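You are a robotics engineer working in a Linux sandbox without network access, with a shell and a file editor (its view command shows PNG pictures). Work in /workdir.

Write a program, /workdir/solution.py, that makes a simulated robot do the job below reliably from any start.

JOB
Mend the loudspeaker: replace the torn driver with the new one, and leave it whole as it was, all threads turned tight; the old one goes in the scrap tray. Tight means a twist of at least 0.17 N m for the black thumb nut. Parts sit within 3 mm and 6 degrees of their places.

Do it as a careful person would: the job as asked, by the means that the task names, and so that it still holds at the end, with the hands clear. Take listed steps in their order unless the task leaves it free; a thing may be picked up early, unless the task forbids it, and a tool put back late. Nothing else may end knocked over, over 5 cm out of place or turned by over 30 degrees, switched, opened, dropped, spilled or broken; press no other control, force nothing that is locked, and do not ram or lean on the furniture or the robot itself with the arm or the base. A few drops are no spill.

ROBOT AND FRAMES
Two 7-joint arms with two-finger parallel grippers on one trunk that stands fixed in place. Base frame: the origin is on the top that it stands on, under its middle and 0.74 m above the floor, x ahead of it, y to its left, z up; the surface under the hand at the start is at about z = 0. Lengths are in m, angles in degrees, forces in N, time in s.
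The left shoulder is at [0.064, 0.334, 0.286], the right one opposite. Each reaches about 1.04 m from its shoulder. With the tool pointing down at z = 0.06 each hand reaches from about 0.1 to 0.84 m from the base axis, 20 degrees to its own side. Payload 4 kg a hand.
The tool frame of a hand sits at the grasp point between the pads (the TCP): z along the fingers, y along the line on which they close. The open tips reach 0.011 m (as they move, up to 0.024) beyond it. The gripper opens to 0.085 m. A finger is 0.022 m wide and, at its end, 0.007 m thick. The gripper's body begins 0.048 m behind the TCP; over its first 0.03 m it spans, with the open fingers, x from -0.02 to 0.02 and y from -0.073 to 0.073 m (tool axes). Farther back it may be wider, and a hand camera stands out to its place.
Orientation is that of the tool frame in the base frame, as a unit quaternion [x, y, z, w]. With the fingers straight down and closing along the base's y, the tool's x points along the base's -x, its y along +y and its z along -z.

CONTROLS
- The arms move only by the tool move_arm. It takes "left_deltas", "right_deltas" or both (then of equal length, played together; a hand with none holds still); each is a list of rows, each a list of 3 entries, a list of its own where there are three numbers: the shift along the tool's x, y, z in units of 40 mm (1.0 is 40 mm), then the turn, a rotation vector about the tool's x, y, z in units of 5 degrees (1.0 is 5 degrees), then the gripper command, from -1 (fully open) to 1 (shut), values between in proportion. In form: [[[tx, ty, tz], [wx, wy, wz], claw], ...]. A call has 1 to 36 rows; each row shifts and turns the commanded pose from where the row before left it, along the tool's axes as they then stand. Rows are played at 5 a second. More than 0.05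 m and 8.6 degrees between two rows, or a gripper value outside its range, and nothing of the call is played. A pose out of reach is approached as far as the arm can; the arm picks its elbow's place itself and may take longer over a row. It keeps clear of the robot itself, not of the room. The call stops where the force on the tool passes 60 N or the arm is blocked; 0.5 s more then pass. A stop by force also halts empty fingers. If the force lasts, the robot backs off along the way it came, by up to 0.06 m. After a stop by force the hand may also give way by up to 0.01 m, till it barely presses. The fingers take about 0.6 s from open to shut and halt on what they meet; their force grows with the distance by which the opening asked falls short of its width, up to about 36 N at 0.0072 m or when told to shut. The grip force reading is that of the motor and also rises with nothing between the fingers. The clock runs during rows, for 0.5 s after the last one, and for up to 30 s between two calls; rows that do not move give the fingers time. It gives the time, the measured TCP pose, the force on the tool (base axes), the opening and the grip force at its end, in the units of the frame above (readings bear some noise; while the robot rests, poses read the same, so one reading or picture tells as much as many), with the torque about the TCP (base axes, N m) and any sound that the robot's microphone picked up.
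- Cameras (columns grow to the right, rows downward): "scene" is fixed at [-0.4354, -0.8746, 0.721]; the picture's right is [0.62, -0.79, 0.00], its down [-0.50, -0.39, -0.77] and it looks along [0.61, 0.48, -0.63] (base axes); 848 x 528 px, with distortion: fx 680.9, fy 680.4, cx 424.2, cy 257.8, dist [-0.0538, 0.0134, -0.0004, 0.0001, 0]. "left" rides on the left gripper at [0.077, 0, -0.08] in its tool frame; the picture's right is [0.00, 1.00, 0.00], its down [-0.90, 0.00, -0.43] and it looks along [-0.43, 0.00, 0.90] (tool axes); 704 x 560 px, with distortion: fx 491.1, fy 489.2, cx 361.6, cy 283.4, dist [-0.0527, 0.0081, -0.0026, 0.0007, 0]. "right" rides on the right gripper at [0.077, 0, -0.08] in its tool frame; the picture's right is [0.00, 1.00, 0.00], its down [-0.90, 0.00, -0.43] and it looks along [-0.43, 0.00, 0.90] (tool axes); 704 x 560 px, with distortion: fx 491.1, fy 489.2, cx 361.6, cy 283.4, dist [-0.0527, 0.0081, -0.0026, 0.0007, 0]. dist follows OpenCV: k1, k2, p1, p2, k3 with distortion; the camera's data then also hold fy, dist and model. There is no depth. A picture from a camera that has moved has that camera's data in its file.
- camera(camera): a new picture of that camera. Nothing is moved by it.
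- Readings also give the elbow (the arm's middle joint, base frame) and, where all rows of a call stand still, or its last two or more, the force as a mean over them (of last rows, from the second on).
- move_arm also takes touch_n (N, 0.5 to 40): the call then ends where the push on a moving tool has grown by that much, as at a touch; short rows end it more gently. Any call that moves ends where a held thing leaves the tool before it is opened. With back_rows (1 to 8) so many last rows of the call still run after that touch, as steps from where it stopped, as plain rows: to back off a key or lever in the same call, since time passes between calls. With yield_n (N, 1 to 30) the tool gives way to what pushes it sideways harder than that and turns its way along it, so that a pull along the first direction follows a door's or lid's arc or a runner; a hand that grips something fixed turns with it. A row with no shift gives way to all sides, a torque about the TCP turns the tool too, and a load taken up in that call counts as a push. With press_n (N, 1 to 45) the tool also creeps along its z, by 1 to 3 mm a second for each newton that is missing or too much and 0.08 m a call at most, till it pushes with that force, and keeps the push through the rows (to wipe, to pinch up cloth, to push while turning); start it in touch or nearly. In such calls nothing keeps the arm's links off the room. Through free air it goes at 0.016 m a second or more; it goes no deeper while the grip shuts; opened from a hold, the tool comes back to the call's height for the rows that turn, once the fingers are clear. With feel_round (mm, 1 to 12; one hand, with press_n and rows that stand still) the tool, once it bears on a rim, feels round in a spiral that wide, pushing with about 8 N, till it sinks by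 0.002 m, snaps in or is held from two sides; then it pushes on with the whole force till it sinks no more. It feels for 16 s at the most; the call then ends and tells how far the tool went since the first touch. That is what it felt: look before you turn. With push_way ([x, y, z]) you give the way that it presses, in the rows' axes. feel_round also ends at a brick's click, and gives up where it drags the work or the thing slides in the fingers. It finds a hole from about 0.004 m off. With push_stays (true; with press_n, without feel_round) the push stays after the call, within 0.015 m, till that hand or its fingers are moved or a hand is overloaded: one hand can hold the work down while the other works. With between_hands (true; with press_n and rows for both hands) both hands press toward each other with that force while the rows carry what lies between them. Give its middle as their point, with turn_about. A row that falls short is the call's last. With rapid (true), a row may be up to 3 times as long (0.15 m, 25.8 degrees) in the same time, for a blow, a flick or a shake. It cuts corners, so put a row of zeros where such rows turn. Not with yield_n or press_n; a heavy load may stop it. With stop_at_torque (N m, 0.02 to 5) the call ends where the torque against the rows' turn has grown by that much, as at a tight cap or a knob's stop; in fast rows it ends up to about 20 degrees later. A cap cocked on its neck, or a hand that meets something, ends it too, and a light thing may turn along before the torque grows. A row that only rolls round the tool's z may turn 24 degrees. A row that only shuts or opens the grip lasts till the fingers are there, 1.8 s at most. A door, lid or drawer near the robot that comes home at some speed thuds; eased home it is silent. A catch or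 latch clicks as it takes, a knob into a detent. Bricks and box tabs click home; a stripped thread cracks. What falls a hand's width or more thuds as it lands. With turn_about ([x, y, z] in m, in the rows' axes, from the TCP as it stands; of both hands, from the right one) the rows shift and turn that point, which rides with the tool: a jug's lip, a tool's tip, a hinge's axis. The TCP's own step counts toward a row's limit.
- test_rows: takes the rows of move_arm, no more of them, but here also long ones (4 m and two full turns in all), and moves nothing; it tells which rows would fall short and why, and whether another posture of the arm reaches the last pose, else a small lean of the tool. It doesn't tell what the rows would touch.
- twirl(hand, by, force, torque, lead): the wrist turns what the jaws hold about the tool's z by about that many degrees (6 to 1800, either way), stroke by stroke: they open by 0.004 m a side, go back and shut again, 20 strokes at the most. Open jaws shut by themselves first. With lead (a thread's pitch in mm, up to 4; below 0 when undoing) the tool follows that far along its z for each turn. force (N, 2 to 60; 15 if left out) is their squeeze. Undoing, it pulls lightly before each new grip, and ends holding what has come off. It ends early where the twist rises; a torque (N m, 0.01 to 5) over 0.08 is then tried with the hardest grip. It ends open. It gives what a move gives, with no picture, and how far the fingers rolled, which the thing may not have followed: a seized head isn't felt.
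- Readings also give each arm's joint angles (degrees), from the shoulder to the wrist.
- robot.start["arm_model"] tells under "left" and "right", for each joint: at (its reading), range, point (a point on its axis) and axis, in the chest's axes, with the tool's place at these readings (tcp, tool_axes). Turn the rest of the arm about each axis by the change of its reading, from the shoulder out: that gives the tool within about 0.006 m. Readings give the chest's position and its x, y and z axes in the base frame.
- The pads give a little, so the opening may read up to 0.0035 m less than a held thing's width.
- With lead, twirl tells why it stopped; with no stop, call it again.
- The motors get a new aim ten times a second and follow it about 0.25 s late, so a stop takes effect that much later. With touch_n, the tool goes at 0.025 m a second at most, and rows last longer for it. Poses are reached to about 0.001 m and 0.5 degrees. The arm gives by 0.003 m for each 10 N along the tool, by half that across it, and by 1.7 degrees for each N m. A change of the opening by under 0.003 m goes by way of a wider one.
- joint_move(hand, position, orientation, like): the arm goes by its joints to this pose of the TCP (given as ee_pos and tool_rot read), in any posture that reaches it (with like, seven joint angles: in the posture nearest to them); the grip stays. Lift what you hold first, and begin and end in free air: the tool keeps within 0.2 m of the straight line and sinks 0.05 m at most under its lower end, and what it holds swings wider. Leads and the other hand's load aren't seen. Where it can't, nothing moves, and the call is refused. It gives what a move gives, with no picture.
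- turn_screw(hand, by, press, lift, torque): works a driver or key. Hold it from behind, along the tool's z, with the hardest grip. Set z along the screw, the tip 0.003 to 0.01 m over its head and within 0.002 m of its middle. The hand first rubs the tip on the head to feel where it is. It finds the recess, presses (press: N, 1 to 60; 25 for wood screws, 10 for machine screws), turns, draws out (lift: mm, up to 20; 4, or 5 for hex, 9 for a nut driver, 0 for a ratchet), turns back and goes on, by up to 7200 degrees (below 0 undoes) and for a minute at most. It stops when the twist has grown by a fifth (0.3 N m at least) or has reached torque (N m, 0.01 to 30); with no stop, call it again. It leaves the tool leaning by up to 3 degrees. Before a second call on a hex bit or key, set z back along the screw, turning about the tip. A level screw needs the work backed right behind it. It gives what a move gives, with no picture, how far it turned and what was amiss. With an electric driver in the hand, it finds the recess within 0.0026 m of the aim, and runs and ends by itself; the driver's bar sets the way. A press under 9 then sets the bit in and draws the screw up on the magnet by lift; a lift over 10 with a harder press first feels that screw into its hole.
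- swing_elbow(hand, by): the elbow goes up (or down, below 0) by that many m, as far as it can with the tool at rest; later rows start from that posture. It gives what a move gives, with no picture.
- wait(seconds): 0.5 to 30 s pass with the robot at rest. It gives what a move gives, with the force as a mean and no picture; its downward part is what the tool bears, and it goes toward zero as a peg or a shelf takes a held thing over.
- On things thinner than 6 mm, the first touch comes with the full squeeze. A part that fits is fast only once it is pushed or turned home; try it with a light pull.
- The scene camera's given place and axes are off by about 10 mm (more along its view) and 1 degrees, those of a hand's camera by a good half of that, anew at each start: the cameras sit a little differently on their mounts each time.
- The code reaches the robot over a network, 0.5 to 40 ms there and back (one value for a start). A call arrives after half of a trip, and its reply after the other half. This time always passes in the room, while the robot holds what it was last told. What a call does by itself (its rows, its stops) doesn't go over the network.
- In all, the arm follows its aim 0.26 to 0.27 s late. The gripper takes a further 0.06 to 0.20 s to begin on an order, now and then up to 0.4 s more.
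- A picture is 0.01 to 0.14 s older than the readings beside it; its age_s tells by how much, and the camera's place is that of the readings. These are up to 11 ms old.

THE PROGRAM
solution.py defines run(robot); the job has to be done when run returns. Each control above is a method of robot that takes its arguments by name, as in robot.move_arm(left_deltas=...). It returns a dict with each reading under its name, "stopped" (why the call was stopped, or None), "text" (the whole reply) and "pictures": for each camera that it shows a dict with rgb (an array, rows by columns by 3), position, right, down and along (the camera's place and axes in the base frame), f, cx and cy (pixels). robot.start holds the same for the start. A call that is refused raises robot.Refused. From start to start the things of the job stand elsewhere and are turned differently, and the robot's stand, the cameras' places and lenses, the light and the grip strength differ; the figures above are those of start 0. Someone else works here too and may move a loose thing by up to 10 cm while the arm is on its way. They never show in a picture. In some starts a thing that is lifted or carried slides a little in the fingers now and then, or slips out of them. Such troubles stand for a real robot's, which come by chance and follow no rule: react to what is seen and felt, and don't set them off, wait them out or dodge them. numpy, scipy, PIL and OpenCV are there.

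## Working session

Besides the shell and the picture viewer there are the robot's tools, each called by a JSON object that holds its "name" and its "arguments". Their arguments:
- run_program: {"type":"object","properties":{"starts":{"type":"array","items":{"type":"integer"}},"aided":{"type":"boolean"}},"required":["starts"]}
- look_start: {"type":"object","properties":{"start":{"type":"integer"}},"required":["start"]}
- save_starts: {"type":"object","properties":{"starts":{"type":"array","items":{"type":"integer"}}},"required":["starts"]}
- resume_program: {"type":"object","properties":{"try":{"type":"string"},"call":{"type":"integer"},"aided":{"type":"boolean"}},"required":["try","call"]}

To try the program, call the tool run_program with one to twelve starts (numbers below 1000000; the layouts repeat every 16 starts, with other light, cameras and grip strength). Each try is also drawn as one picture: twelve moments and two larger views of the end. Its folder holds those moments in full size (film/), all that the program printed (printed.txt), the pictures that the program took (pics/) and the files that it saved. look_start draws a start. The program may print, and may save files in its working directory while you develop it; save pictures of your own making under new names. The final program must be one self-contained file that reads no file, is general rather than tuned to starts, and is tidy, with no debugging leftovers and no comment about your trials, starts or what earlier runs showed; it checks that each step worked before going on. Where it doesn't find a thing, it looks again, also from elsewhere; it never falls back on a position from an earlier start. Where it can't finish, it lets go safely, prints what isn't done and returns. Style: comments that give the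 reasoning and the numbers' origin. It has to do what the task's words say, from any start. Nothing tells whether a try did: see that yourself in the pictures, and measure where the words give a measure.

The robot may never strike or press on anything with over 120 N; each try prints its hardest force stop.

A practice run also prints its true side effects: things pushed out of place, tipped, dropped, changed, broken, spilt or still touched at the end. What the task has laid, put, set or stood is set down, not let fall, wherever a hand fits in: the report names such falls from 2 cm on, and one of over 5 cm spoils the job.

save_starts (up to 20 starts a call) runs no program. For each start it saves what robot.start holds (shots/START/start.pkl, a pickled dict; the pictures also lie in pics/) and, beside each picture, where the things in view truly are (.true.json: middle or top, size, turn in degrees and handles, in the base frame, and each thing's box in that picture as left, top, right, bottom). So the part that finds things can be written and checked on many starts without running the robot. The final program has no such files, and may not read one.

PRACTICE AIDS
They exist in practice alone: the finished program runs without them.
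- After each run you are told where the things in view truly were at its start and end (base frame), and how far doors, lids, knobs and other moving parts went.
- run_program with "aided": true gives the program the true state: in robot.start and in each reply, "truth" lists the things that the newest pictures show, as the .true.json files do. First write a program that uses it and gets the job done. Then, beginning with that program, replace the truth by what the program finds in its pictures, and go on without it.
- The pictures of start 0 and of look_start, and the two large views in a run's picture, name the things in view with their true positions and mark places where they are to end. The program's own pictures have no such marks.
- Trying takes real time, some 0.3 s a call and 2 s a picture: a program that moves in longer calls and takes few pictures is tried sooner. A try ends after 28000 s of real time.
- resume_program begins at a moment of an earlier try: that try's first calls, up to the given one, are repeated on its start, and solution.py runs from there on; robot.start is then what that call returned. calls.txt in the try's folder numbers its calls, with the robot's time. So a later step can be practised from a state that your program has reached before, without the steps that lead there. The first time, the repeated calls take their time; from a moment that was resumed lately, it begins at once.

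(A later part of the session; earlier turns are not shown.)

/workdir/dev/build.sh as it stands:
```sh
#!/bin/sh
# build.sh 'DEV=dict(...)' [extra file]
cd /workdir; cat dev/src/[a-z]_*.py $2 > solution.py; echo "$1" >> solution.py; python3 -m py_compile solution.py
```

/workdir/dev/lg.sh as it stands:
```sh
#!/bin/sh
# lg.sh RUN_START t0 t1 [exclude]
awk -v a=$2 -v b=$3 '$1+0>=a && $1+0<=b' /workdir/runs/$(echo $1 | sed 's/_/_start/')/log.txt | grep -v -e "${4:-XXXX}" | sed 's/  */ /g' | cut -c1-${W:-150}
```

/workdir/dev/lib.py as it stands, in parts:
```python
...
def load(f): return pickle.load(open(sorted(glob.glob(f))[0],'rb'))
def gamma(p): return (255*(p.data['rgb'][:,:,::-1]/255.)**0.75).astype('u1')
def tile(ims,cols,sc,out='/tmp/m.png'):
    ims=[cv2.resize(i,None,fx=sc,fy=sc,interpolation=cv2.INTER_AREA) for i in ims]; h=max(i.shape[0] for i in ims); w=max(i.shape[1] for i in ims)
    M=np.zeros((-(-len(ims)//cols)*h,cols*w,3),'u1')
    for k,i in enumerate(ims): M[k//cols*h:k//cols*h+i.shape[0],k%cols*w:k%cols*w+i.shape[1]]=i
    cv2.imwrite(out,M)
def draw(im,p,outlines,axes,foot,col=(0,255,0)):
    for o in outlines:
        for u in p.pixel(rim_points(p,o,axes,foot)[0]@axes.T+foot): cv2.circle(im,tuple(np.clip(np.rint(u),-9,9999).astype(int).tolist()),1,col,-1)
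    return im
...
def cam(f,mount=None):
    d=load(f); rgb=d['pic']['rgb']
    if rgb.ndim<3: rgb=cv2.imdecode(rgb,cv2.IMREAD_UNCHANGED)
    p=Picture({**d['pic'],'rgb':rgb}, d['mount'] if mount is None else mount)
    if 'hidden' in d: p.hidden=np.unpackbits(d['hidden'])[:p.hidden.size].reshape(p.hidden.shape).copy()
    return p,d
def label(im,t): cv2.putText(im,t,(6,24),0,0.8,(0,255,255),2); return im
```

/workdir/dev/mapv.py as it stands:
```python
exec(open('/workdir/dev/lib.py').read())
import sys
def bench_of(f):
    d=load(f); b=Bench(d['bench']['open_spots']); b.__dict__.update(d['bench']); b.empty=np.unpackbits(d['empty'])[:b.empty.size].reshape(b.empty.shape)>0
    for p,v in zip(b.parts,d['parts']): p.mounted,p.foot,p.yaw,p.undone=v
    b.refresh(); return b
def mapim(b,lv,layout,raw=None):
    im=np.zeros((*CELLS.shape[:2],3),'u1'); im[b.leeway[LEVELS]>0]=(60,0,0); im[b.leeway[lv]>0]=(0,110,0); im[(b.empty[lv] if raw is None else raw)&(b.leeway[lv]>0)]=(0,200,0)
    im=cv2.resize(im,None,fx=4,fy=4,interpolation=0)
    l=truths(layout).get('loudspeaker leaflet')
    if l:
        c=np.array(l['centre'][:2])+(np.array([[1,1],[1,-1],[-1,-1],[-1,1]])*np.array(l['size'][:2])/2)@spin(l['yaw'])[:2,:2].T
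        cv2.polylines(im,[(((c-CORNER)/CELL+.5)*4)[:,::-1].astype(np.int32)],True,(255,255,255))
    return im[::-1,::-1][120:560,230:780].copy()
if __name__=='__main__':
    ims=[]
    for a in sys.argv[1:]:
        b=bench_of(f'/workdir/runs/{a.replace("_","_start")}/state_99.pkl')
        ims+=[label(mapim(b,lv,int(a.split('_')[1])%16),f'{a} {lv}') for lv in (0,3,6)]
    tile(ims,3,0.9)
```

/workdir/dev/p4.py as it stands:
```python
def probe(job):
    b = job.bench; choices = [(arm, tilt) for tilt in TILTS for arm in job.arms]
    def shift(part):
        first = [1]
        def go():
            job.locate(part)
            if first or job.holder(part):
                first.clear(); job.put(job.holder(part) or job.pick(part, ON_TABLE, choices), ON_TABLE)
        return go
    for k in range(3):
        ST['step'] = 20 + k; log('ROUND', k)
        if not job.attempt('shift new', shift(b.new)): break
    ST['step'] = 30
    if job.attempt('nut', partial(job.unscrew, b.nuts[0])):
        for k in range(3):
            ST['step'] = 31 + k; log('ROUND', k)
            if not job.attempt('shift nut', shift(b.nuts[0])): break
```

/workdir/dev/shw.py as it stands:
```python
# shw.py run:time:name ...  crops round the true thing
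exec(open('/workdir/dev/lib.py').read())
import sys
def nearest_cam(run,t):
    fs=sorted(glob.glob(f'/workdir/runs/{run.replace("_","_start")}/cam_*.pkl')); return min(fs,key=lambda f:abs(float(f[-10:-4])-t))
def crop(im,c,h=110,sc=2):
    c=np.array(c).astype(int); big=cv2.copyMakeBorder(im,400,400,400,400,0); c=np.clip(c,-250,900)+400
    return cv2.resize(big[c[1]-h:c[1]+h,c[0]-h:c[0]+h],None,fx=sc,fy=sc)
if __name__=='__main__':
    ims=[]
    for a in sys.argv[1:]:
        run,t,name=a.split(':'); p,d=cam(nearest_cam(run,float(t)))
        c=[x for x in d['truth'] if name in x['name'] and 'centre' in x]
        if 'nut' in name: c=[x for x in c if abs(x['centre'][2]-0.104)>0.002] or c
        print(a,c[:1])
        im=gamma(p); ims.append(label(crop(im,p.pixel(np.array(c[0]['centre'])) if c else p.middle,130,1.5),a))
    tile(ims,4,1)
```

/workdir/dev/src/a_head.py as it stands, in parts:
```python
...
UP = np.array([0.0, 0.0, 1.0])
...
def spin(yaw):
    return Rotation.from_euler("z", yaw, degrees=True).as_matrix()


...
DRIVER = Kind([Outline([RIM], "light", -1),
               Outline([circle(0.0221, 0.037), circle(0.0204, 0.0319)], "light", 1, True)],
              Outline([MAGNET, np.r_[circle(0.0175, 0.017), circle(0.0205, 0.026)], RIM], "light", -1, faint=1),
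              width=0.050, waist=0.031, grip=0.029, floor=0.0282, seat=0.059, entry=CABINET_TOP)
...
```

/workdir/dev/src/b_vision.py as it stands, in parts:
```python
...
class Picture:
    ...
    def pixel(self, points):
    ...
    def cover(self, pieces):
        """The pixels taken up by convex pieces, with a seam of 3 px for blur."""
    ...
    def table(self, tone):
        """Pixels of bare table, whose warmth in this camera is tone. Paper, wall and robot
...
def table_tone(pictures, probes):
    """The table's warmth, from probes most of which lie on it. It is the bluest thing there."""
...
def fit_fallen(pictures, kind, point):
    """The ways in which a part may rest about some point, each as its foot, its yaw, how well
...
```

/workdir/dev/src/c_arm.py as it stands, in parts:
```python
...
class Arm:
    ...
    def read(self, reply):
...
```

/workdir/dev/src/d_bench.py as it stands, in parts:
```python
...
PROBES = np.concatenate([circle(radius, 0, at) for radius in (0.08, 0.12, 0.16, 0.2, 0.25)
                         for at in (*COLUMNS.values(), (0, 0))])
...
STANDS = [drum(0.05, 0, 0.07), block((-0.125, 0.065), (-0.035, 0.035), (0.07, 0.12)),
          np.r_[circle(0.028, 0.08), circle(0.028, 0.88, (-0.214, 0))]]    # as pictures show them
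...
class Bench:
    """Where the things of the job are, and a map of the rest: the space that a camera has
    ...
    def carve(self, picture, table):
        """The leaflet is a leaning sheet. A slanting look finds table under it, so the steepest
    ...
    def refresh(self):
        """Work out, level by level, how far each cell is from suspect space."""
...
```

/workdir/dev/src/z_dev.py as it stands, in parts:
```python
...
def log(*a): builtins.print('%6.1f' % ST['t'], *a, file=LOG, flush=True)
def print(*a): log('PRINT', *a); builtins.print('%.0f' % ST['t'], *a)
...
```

```bash
cd /workdir; cat > dev/replay.py <<'E'
exec(open('/workdir/dev/mapv.py').read().split("if __name__")[0])
from importlib import import_module
ims=[]
for a in sys.argv[1:]:
    d0=f'/workdir/runs/{a.replace("_","_start")}'
    ts=[float(l.split()[0]) for l in open(d0+'/log.txt') if l.split()[1:2]==['carve']]
    d=load(d0+'/state_99.pkl'); b=Bench(d['bench']['open_spots']); b.cabinet=d['bench']['cabinet']; b.tray=d['bench']['tray']
    for p,v in zip(b.parts,d['parts']): p.mounted,p.foot,p.yaw,p.undone=v
    tones={}
    pics=[cam(d0+'/cam_%06.1f.pkl'%t) for t in ts]
    for k,(p,c) in enumerate(pics):
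        tone=c['tone'] if c['tone'] is not None else table_tone([p],PROBES)
        p.hidden|=p.cover(STANDS)&~(p.wood|p.red|p.yellow)
        if tone is None: continue
        b.carve(p,p.table(tone))
        if k in (7,len(pics)-1):
            t=time.time(); b.refresh(); t=time.time()-t
            im=mapim(b,0,int(a.split('_')[1])%16); big=cv2.resize(b.large.astype('u1'),None,fx=4,fy=4,interpolation=0)[::-1,::-1][120:560,230:780]>0; im[big,2]=160
            ims+=[label(im,f'{a} n{k+1} 0'),label(mapim(b,4,int(a.split('_')[1])%16),f'{a} n{k+1} 4')]
    print(a,len(ts),t)
tile(ims,4,0.7)
E
python3 dev/replay.py 018_2 018_6 018_9 018_10 018_12
```

```text
Traceback (most recent call last):
  File "/workdir/dev/replay.py", line 20, in <module>
    print(a,len(ts),t)
                    ^
NameError: name 't' is not defined. Did you mean: 'ts'?
```

View /tmp/m.png

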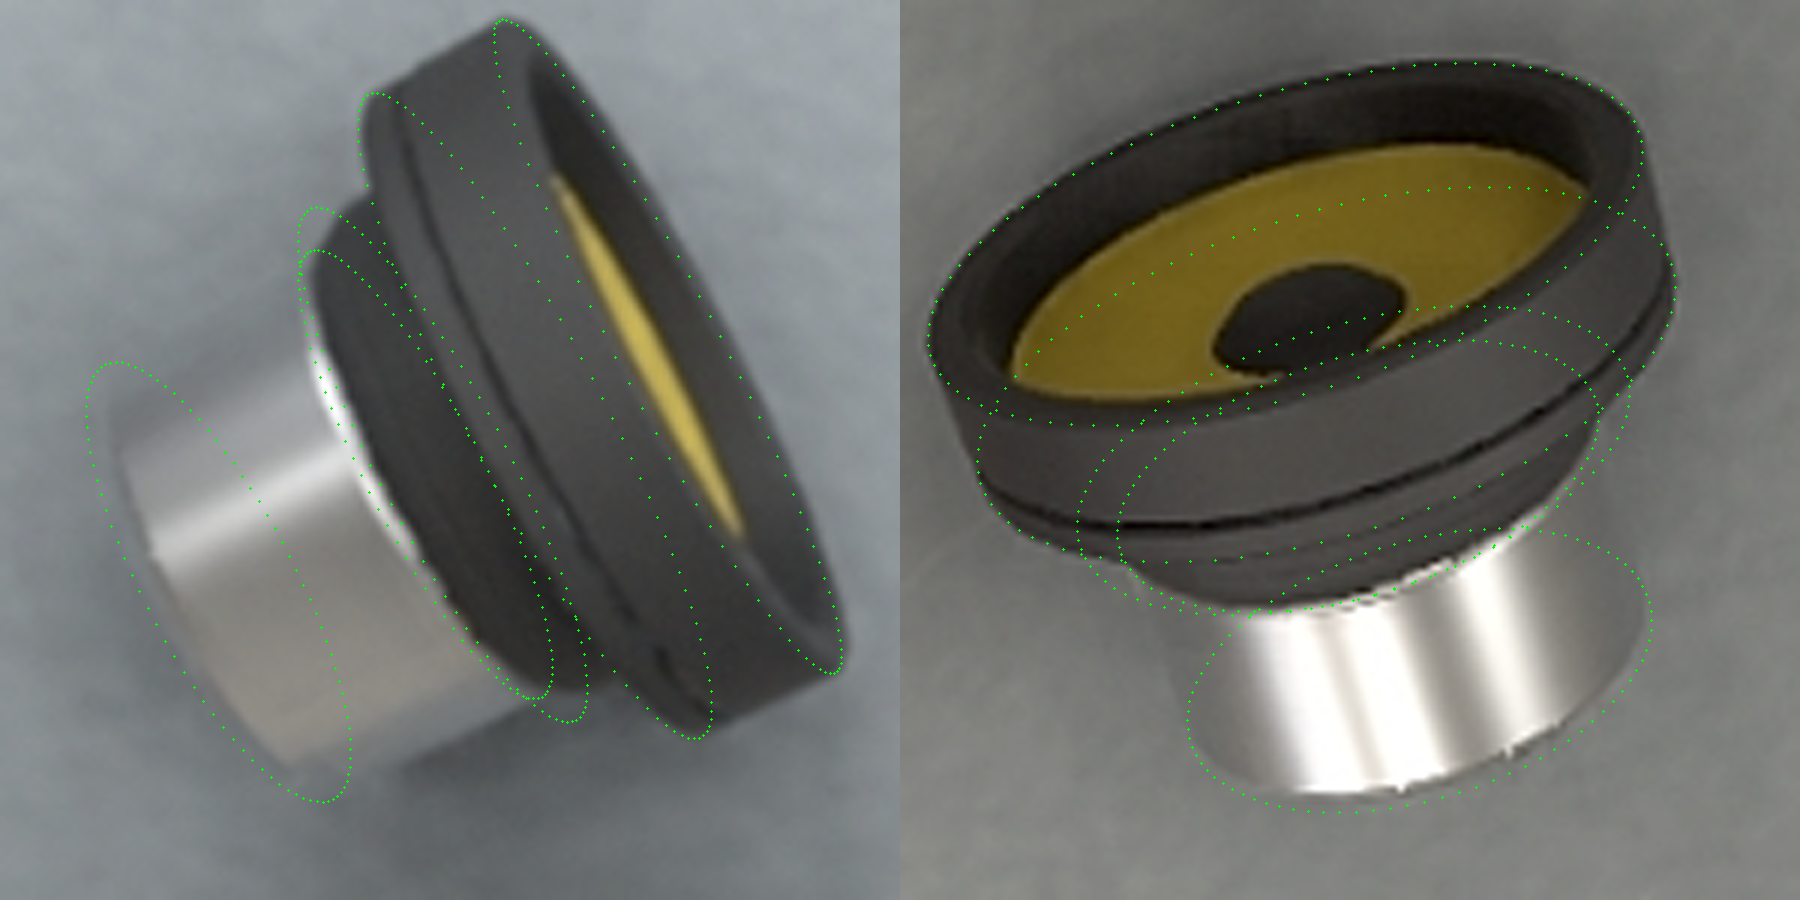

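```bash
cd /workdir; python3 - <<'E'
s=open('dev/replay.py').read()
s=s.replace("    pics=[cam(d0+'/cam_%06.1f.pkl'%t) for t in ts]\n","    pics=[x for x in (cam(f) for f in sorted(glob.glob(d0+'/cam_*.pkl')) if load(f)['p'][2]>0.32 and not load(f)['hold'])][:40]; ts=pics\n")
open('dev/replay.py','w').write(s)
E
python3 dev/replay.py 018_2 018_6 018_9 018_10 018_12
```

```text
018_2 40 0.05572986602783203
018_6 40 0.05466341972351074
018_9 40 0.08036684989929199
018_10 40 0.05416679382324219
018_12 40 0.07665562629699707
```

View /tmp/m.png

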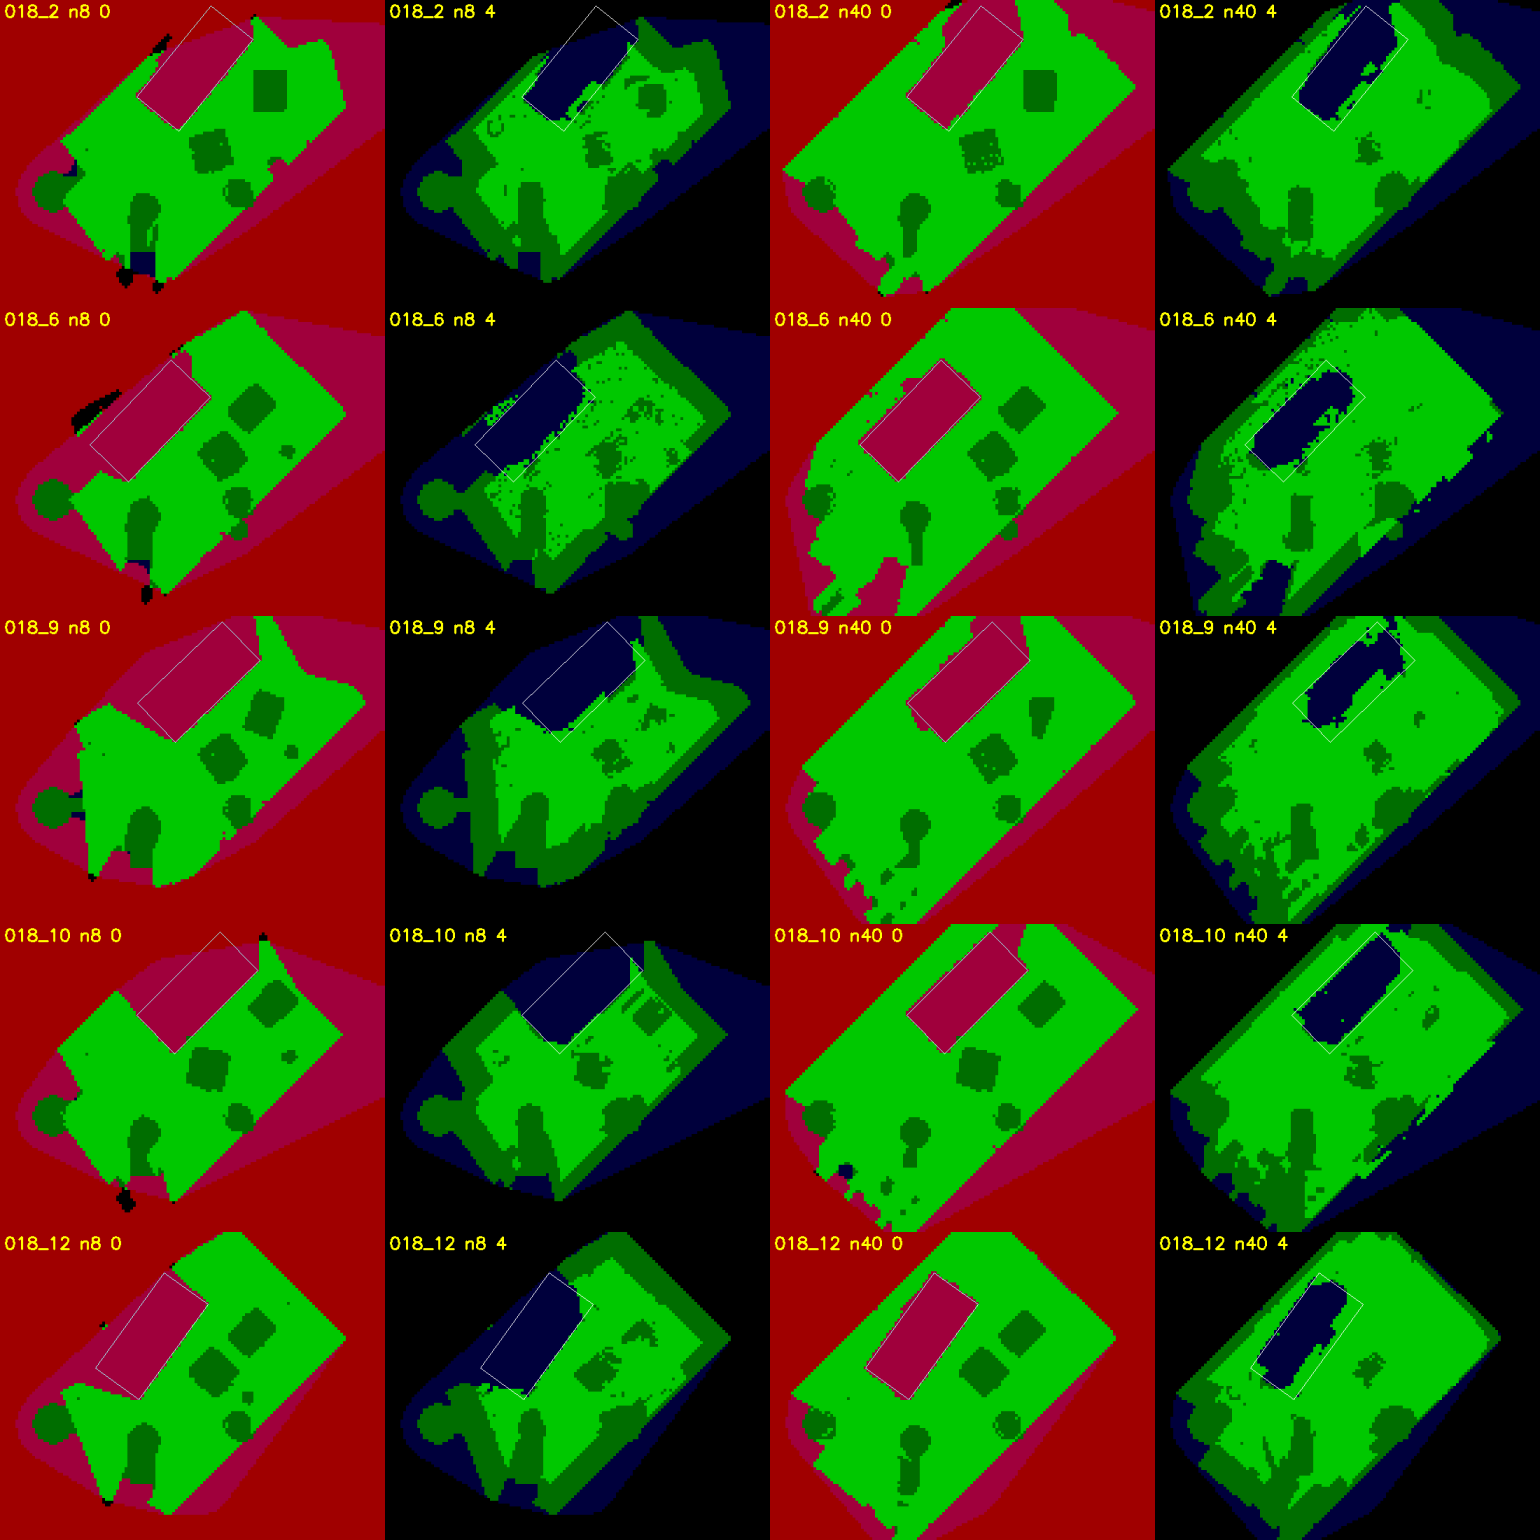

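```bash
cd /workdir; cp -r dev/src dev/src_019; sh dev/build.sh 'DEV=dict(steps=[0],probe=1,drop=1.0,lift=[0,0.03,0.1])' dev/p4.py
```

```text
(no output)
```

{"name": "run_program", "arguments": {"starts": [2,6,9,10,12,15], "aided": true}}

```text
start 2: the program ran to its end; ended at 4967 s after 2091 calls; force stops 0; side effects: none; picture: runs/019_start2/film.png
truly, at the start (base frame, m): loudspeaker cabinet middle [0.197, -0.237, 0.051], turned -74.0 degrees; new driver middle [0.164, -0.465, 0.019], turned -129.0 degrees; round grille middle [0.212, -0.233, 0.097], turned -74.0 degrees; black thumb nut middle [0.246, -0.223, 0.104], turned -74.0 degrees; black thumb nut middle [0.193, -0.278, 0.104], turned -74.0 degrees; black thumb nut middle [0.172, -0.205, 0.104], turned -74.0 degrees; scrap tray top [0.419, -0.443, 0.004], turned 0.0 degrees; loudspeaker leaflet middle [0.501, -0.176, 0.133], turned -39.0 degrees; scrap tray middle [0.419, -0.443, 0.013], turned 0.0 degrees
truly, at the end (base frame, m): loudspeaker cabinet middle [0.197, -0.237, 0.051], turned -74.0 degrees; new driver middle [0.237, 0.097, 0.022], turned -124.0 degrees; round grille middle [0.212, -0.233, 0.097], turned -74.0 degrees; black thumb nut middle [0.239, -0.138, 0.015], turned 173.0 degrees; black thumb nut middle [0.194, -0.278, 0.104], turned -74.0 degrees; black thumb nut middle [0.172, -0.205, 0.104], turned -74.0 degrees; scrap tray top [0.419, -0.443, 0.004], turned 0.0 degrees; loudspeaker leaflet middle [0.501, -0.176, 0.133], turned -39.0 degrees; scrap tray middle [0.419, -0.443, 0.013], turned 0.0 degrees
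164 Trying to shift new: it left the fingers (injected)
1017 Trying to shift new: the new driver is not to be seen
1052 Trying to shift new: the left hand touches something
1064 Trying to shift new: the left hand touches something
1075 Trying to shift new: the left hand touches something
1085 Trying to shift new: the left hand touches something
1362 Trying to nut: it left the fingers (injected)
2726 Trying to shift nut: no arm gets there
3807 Trying to shift nut: no arm gets there
4967 Trying to shift nut: no arm gets there
4967 The loudspeaker is mended.

start 6: the program ran to its end; ended at 4235 s after 1761 calls; force stops 0; side effects: none; picture: runs/019_start6/film.png
truly, at the start (base frame, m): loudspeaker cabinet middle [0.209, -0.282, 0.051], turned -52.0 degrees; new driver middle [0.23, -0.502, 0.019], turned -67.0 degrees; round grille middle [0.221, -0.273, 0.097], turned -52.0 degrees; black thumb nut middle [0.249, -0.251, 0.104], turned -52.0 degrees; black thumb nut middle [0.221, -0.322, 0.104], turned -52.0 degrees; black thumb nut middle [0.173, -0.262, 0.104], turned -52.0 degrees; scrap tray top [0.382, -0.382, 0.004], turned -45.0 degrees; loudspeaker leaflet middle [0.341, -0.016, 0.133], turned -44.0 degrees; scrap tray middle [0.382, -0.382, 0.013], turned -45.0 degrees
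truly, at the end (base frame, m): loudspeaker cabinet middle [0.209, -0.282, 0.051], turned -51.0 degrees; new driver middle [0.439, -0.533, 0.019], turned 9.0 degrees; round grille middle [0.221, -0.272, 0.097], turned -51.0 degrees; black thumb nut middle [0.26, -0.481, 0.015], turned -46.0 degrees; black thumb nut middle [0.221, -0.321, 0.104], turned -51.0 degrees; black thumb nut middle [0.174, -0.262, 0.104], turned -51.0 degrees; scrap tray top [0.382, -0.382, 0.004], turned -45.0 degrees; scrap tray middle [0.382, -0.382, 0.013], turned -45.0 degrees; loudspeaker leaflet middle [0.341, -0.016, 0.133], turned -44.0 degrees
154 Trying to shift new: it left the fingers (injected)
210 Trying to shift new: it left the fingers (injected)
1351 Trying to shift new: it left the fingers (injected)
1636 Trying to nut: it left the fingers (injected)
2687 Trying to shift nut: stopped in row 22 (left hand): the arm was blocked; the commanded pose is now the measured one
3054 Trying to shift nut: stopped in row 17 (left hand): the arm was blocked; the commanded pose is now the measured one
3374 Trying to shift nut: stopped in row 21 (left hand): the arm was blocked (upper arm on something outside); the commanded pose is now the measured one
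4004 Trying to shift nut: it left the fingers (injected)
4157 Trying to shift nut: it left the fingers (injected)
4231 The loudspeaker is mended.

start 9: the program ran to its end; ended at 3068 s after 1336 calls; force stops 0; side effects: none; picture: runs/019_start9/film.png
truly, at the start (base frame, m): loudspeaker cabinet middle [0.232, -0.284, 0.051], turned -54.0 degrees; new driver middle [0.262, -0.516, 0.019], turned -11.0 degrees; round grille middle [0.245, -0.275, 0.097], turned -54.0 degrees; black thumb nut middle [0.273, -0.254, 0.104], turned -54.0 degrees; black thumb nut middle [0.242, -0.323, 0.104], turned -54.0 degrees; black thumb nut middle [0.197, -0.262, 0.104], turned -54.0 degrees; scrap tray top [0.391, -0.425, 0.004], turned 159.0 degrees; loudspeaker leaflet middle [0.509, -0.19, 0.133], turned -46.0 degrees; scrap tray middle [0.391, -0.425, 0.013], turned 159.0 degrees
truly, at the end (base frame, m): loudspeaker cabinet middle [0.232, -0.283, 0.051], turned -54.0 degrees; new driver middle [0.34, -0.561, 0.019], turned 44.0 degrees; round grille middle [0.245, -0.274, 0.097], turned -54.0 degrees; black thumb nut middle [0.22, -0.08, 0.015], turned -175.0 degrees; black thumb nut middle [0.243, -0.323, 0.104], turned -54.0 degrees; black thumb nut middle [0.197, -0.262, 0.104], turned -54.0 degrees; scrap tray top [0.39, -0.437, 0.004], turned 163.0 degrees; loudspeaker leaflet middle [0.512, -0.187, 0.133], turned -47.0 degrees
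158 Trying to shift new: it left the fingers (injected)
414 Trying to shift new: it left the fingers
630 Trying to shift new: it left the fingers (injected)
731 Trying to shift new: the left hand touches something
1273 Trying to nut: it left the fingers (injected)
1353 Trying to shift nut: it left the fingers (injected)
1421 Trying to shift nut: it left the fingers
1891 Trying to shift nut: nut 1 does not stand up
2307 Trying to shift nut: nut 1 does not stand up
2618 Trying to shift nut: it left the fingers
3063 Trying to shift nut: nut 1 does not stand up
3063 The loudspeaker is mended.

start 10: the program ran to its end; ended at 2932 s after 1235 calls; force stops 0; side effects: scrap tray was pushed out of place; driver new was dropped, not set down; picture: runs/019_start10/film.png
truly, at the start (base frame, m): loudspeaker cabinet middle [0.218, -0.225, 0.051], turned -103.0 degrees; new driver middle [0.268, -0.506, 0.019], turned 34.0 degrees; round grille middle [0.233, -0.228, 0.097], turned -103.0 degrees; black thumb nut middle [0.267, -0.236, 0.104], turned -103.0 degrees; black thumb nut middle [0.194, -0.258, 0.104], turned -103.0 degrees; black thumb nut middle [0.212, -0.184, 0.104], turned -103.0 degrees; scrap tray top [0.453, -0.452, 0.004], turned -45.0 degrees; loudspeaker leaflet middle [0.499, -0.185, 0.133], turned -45.0 degrees; scrap tray middle [0.453, -0.452, 0.013], turned -45.0 degrees
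truly, at the end (base frame, m): loudspeaker cabinet middle [0.219, -0.225, 0.051], turned -103.0 degrees; new driver middle [0.299, -0.401, 0.019], turned -49.0 degrees; round grille middle [0.234, -0.228, 0.097], turned -103.0 degrees; black thumb nut middle [0.38, 0.118, 0.015], turned 114.0 degrees; scrap tray middle [0.193, 0.064, 0.013], turned 96.0 degrees; loudspeaker leaflet middle [0.503, -0.181, 0.133], turned -44.0 degrees
188 Trying to shift new: it left the fingers (injected)
242 Trying to shift new: it left the fingers (injected)
1386 Trying to shift new: it left the fingers (injected)
2662 Trying to nut: it left the fingers (injected)
2770 Trying to shift nut: it left the fingers (injected)
2923 Trying to shift nut: stopped in row 3 (left hand): the arm was blocked (upper arm on something outside); the commanded pose is now the measured one
2926 Trying to shift nut: stopped in row 3 (left hand): the arm was blocked (upper arm on something outside); the commanded pose is now the measured one
2926 The loudspeaker is mended.
2927 Trying to take the hands away: stopped in row 3 (left hand): the arm was blocked (upper arm on something outside); the commanded pose is now the measured one
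2928 Trying to take the hands away: stopped in row 3 (left hand): the arm was blocked (upper arm on something outside); the commanded pose is now the measured one
2929 Trying to take the hands away: stopped in row 3 (left hand): the arm was blocked (upper arm on something outside); the commanded pose is now the measured one
2930 Trying to take the hands away: stopped in row 3 (left hand): the arm was blocked (upper arm on something outside); the commanded pose is now the measured one
2931 Trying to take the hands away: stopped in row 3 (left hand): the arm was blocked (upper arm on something outside); the commanded pose is now the measured one
2932 Trying to take the hands away: stopped in row 3 (left hand): the arm was blocked (upper arm on something outside); the commanded pose is now the measured one

start 12: the program ran to its end; ended at 1226 s after 560 calls; force stops 0; side effects: none; picture: runs/019_start12/film.png
truly, at the start (base frame, m): loudspeaker cabinet middle [0.239, -0.253, 0.051], turned -41.0 degrees; round grille middle [0.249, -0.241, 0.097], turned -41.0 degrees; black thumb nut middle [0.273, -0.214, 0.104], turned -41.0 degrees; black thumb nut middle [0.258, -0.289, 0.104], turned -41.0 degrees; black thumb nut middle [0.201, -0.239, 0.104], turned -41.0 degrees; scrap tray top [0.382, -0.382, 0.004], turned -45.0 degrees; loudspeaker leaflet middle [0.373, -0.022, 0.133], turned -36.0 degrees; scrap tray middle [0.382, -0.382, 0.013], turned -45.0 degrees
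truly, at the end (base frame, m): loudspeaker cabinet middle [0.239, -0.252, 0.051], turned -41.0 degrees; new driver middle [0.215, -0.367, 0.022], turned 125.0 degrees; round grille middle [0.25, -0.24, 0.097], turned -41.0 degrees; black thumb nut middle [0.512, -0.314, 0.015], turned 161.0 degrees; black thumb nut middle [0.258, -0.289, 0.104], turned -41.0 degrees; black thumb nut middle [0.201, -0.238, 0.104], turned -41.0 degrees; scrap tray top [0.382, -0.382, 0.004], turned -45.0 degrees; scrap tray middle [0.382, -0.382, 0.013], turned -45.0 degrees; loudspeaker leaflet middle [0.373, -0.022, 0.133], turned -36.0 degrees
150 Trying to shift new: it left the fingers (injected)
209 Trying to shift new: it left the fingers (injected)
567 Trying to shift new: no arm gets there
567 Trying to shift new: no arm gets there
567 Trying to shift new: no arm gets there
567 Trying to shift new: no arm gets there
567 Trying to shift new: no arm gets there
792 Trying to nut: it left the fingers (injected)
864 Trying to shift nut: it left the fingers (injected)
1087 Trying to shift nut: it left the fingers (injected)
1187 Trying to shift nut: it left the fingers (injected)
1222 The loudspeaker is mended.

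start 15: the program ran to its end; ended at 4386 s after 1777 calls; force stops 0; side effects: none; picture: runs/019_start15/film.png
truly, at the start (base frame, m): loudspeaker cabinet middle [0.236, -0.25, 0.051], turned -98.0 degrees; new driver middle [0.374, -0.647, 0.019], turned 60.0 degrees; round grille middle [0.251, -0.252, 0.097], turned -98.0 degrees; black thumb nut middle [0.286, -0.257, 0.104], turned -98.0 degrees; black thumb nut middle [0.215, -0.285, 0.104], turned -98.0 degrees; black thumb nut middle [0.226, -0.21, 0.104], turned -98.0 degrees; scrap tray top [0.444, -0.4, 0.004], turned -154.0 degrees; scrap tray middle [0.444, -0.4, 0.013], turned -154.0 degrees; loudspeaker leaflet middle [0.533, -0.177, 0.133], turned -40.0 degrees
truly, at the end (base frame, m): loudspeaker cabinet middle [0.237, -0.25, 0.051], turned -98.0 degrees; new driver middle [0.405, -0.653, 0.022], turned 36.0 degrees; round grille middle [0.253, -0.253, 0.097], turned -98.0 degrees; black thumb nut middle [0.238, -0.082, 0.015], turned -101.0 degrees; black thumb nut middle [0.217, -0.286, 0.104], turned -98.0 degrees; black thumb nut middle [0.228, -0.211, 0.104], turned -98.0 degrees; scrap tray top [0.444, -0.4, 0.004], turned -154.0 degrees; loudspeaker leaflet middle [0.533, -0.177, 0.133], turned -40.0 degrees
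155 Trying to shift new: it left the fingers (injected)
674 Trying to shift new: the new driver is not to be seen
1300 Trying to shift new: the new driver is not to be seen
1986 Trying to shift new: the new driver is not to be seen
2565 Trying to shift new: the new driver is not to be seen
3147 Trying to shift new: the new driver is not to be seen
3382 Trying to nut: it left the fingers (injected)
3601 Trying to shift nut: it left the fingers (injected)
3863 Trying to shift nut: it left the fingers (injected)
4050 Trying to shift nut: it left the fingers
4219 Trying to shift nut: it left the fingers (injected)
4382 The loudspeaker is mended.
```

```bash
cd /workdir; W=190 sh dev/lg.sh 019_15 150 460 'drive\|carve' | head -70
```

```text
 153.6 SOUND ['thud']
 153.6 text ['heard: thud']
 155.0 PRINT Trying to shift new: it left the fingers (injected)
 180.5 fallen [ 408.9 -653.5 21.4] ['0.45 l60 z-7', '0.44 l89 z-0']
 180.5 fallen [ 408.1 -656. 103.3] ['0.43 l14 z72', '0.43 l132 z75']
 180.5 examine False [ 406.3 -657. 0. ] | err [ 1.3 -4. 16. ] yaw 36.0 tilt 73
 211.6 fallen [ 273. -707.7 18.2] ['0.54 l79 z-7', '0.52 l44 z-11']
 211.6 fallen [ 274. -672.9 43.2] ['0.53 l91 z21', '0.48 l136 z24']
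 211.6 examine False [ 305.4 -675.3 0. ] | err [-99.6 -22.3 16. ] yaw 36.0 tilt 73
 245.3 swing right [-44. 22. -14. 100. 23. 57. 94.]
 245.3 fallen [ 328. -765. 18.2] ['0.53 l98 z-13', '0.51 l131 z-1']
 245.3 fallen [ 329. -734. 47.8] ['0.53 l81 z21', '0.49 l137 z24']
 245.3 examine False [ 360.4 -732.6 0. ] | err [-44.6 -79.6 16. ] yaw 36.0 tilt 73
 245.3 hints [array([ 409.5, -685.8, 0. ]), array([ 407., -658., 0.])]
 295.1 fallen [ 250.2 -675.6 18.1] ['0.49 l86 z-3', '0.47 l162 z-2']
 295.1 fallen [ 248.7 -636. 33.9] ['0.50 l120 z3', '0.50 l86 z8']
 295.1 examine False [ 282.5 -643.2 0. ] | err [-122.5 9.8 16. ] yaw 36.0 tilt 73
 321.1 fallen [ 527.2 -348.2 113.2] ['0.28 l122 z98', '0.28 l76 z90']
 321.1 examine False [ 509.9 -355.4 0. ] | err [104.9 297.6 16. ] yaw 36.0 tilt 73
 351.9 fallen [ 589. -301.5 59.8] ['0.54 l28 z21', '0.53 l105 z34']
 351.9 fallen [ 598.7 -297.2 10.4] ['0.41 l102 z-30', '0.33 l139 z-30']
 351.9 examine False [ 594.2 -340.7 0. ] | err [189.2 312.3 16. ] yaw 36.0 tilt 73
 383.2 fallen [ 513.3 -366. 14. ] ['0.39 l99 z-30', '0.27 l123 z-36']
 383.2 fallen [ 504.4 -326.3 128.9] ['0.32 l85 z103', '0.31 l115 z99']
 383.2 examine False [ 475. -327. 0.] | err [ 70. 326. 16.] yaw 36.0 tilt 73
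 414.0 swing right [ 85. -23. -23. 110. -9. 91. 43.]
 425.4 swing right [ -2. -39. 14. 122. 12. 84. -16.]
 453.2 fallen [ 204.3 -642. 18.2] ['0.51 l56 z-13', '0.49 l141 z1']
 453.2 fallen [ 204.9 -604.9 39.3] ['0.52 l46 z9', '0.52 l91 z14']
 453.2 examine False [ 236.7 -609.6 0. ] | err [-168.3 43.4 16. ] yaw 36.0 tilt 73
```

```bash
cd /workdir; cat > /tmp/t2.py <<'E'
exec(open('/workdir/dev/shw.py').read().split("if __name__")[0])
run='019_15'
fs=[f for f in sorted(glob.glob(f'/workdir/runs/019_start15/cam_*.pkl')) if 155<float(f[-10:-4])<212]
print([f[-10:-4] for f in fs])
ims=[]
for f in fs[:8]:
    p,d=cam(f); im=gamma(p); im[p.hidden>0,2]=200; ims.append(label(im,f[-10:-4]))
tile(ims,4,0.65)
E
python3 /tmp/t2.py
```

```text
['0161.2', '0167.2', '0175.1', '0180.5', '0196.2', '0205.8', '0211.6']
```

View /tmp/m.png

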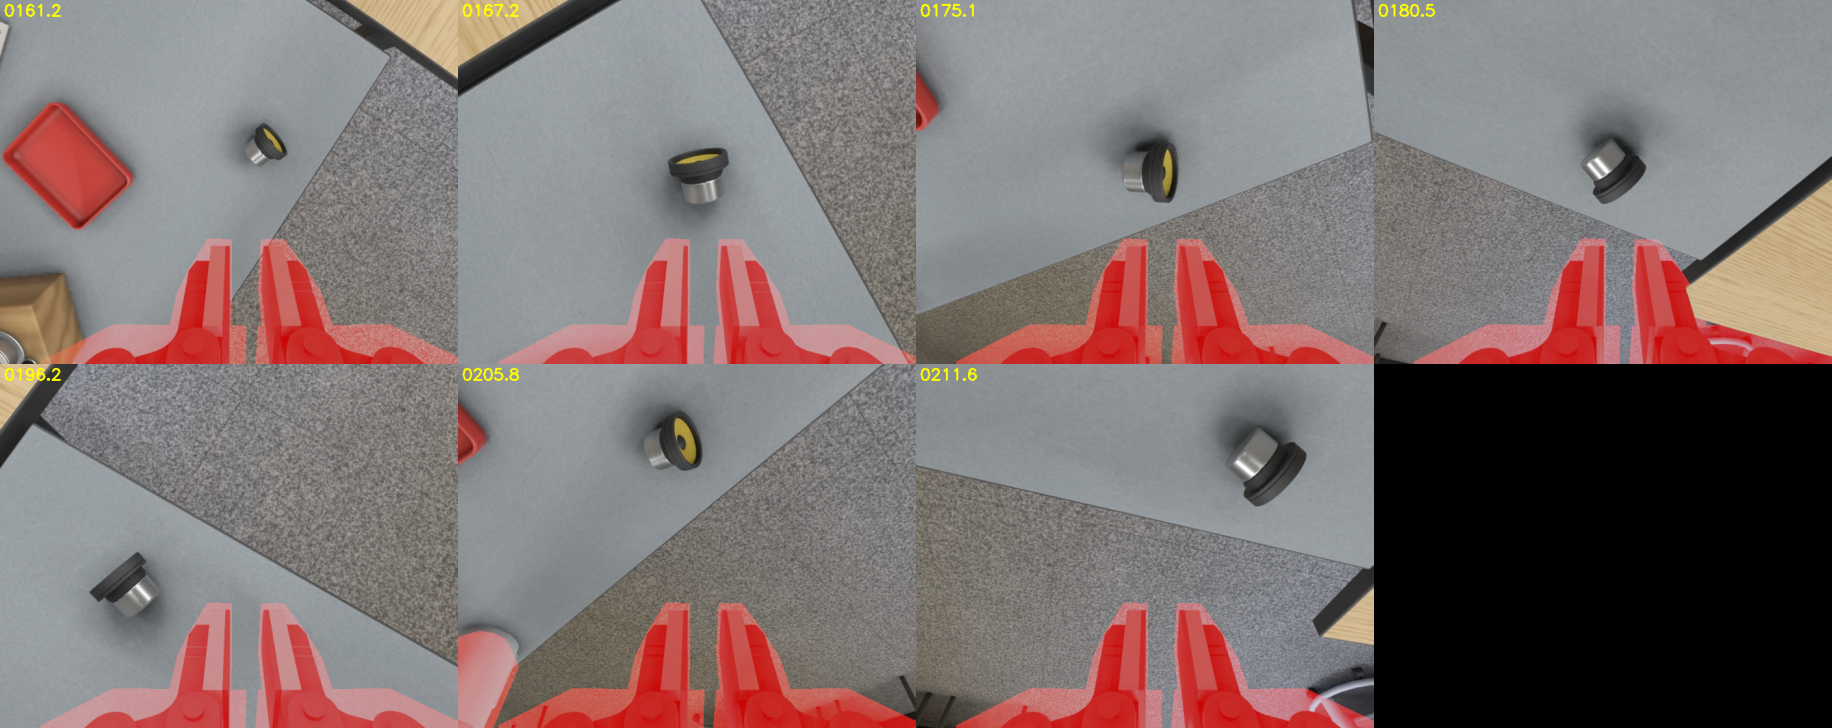

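```bash
cd /workdir; cat > /tmp/t3.py <<'E'
exec(open('/workdir/dev/shw.py').read().split("if __name__")[0])
run='019_15'
P=[cam(nearest_cam(run,t)) for t in (167.2,175.1,180.5)]
for p,d in P: print([(x['centre'],x['yaw'],x['tilt']) for x in d['truth'] if 'new' in x['name']], d['mount']*1000)
pics=[p for p,_ in P]
r=sorted(fit_fallen(pics,DRIVER,np.array([408.9,-653.5,21.4])/1000),key=lambda x:-x[2])
for x in r[:6]: print(x[0]*1000,x[1],x[2],x[3].lean)
ims=[]
for x in r[:2]:
  for p in pics:
    ims.append(crop(draw(gamma(p),p,x[3].outlines,spin(x[1]),x[0]),p.pixel(x[0]+UP*.02),90,2.5))
tile(ims,3,1)
E
python3 /tmp/t3.py
```

```text
[([0.405, -0.653, 0.022], 36.0, 73)] [-4.6  -4.72  8.54  3.26  4.94 -3.7 ]
[([0.405, -0.653, 0.022], 36.0, 73)] [-4.6  -4.72  8.54  3.26  4.94 -3.7 ]
[([0.405, -0.653, 0.022], 36.0, 73)] [-4.6  -4.72  8.54  3.26  4.94 -3.7 ]
[ 406.91 -659.37   -8.12] -55.58756687494404 0.46098484848484844 57.96593505949963
[ 407.26 -658.26   -0.29] -67.2724249436798 0.4277885235332044 89.24936785005856
[ 409.6  -653.63   -6.89] 82.3884899393343 0.3713219148001756 97.37168244465991
[ 405.48 -655.88   -1.2 ] 137.47278331891235 0.36616161616161613 84.0430603883899
[ 408.3  -650.54   -6.31] 53.25434235854372 0.3578924162257495 67.91181213514298
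[ 410.34 -650.88   -6.63] 45.32352664494468 0.3572261072261072 80.50027115106546
```

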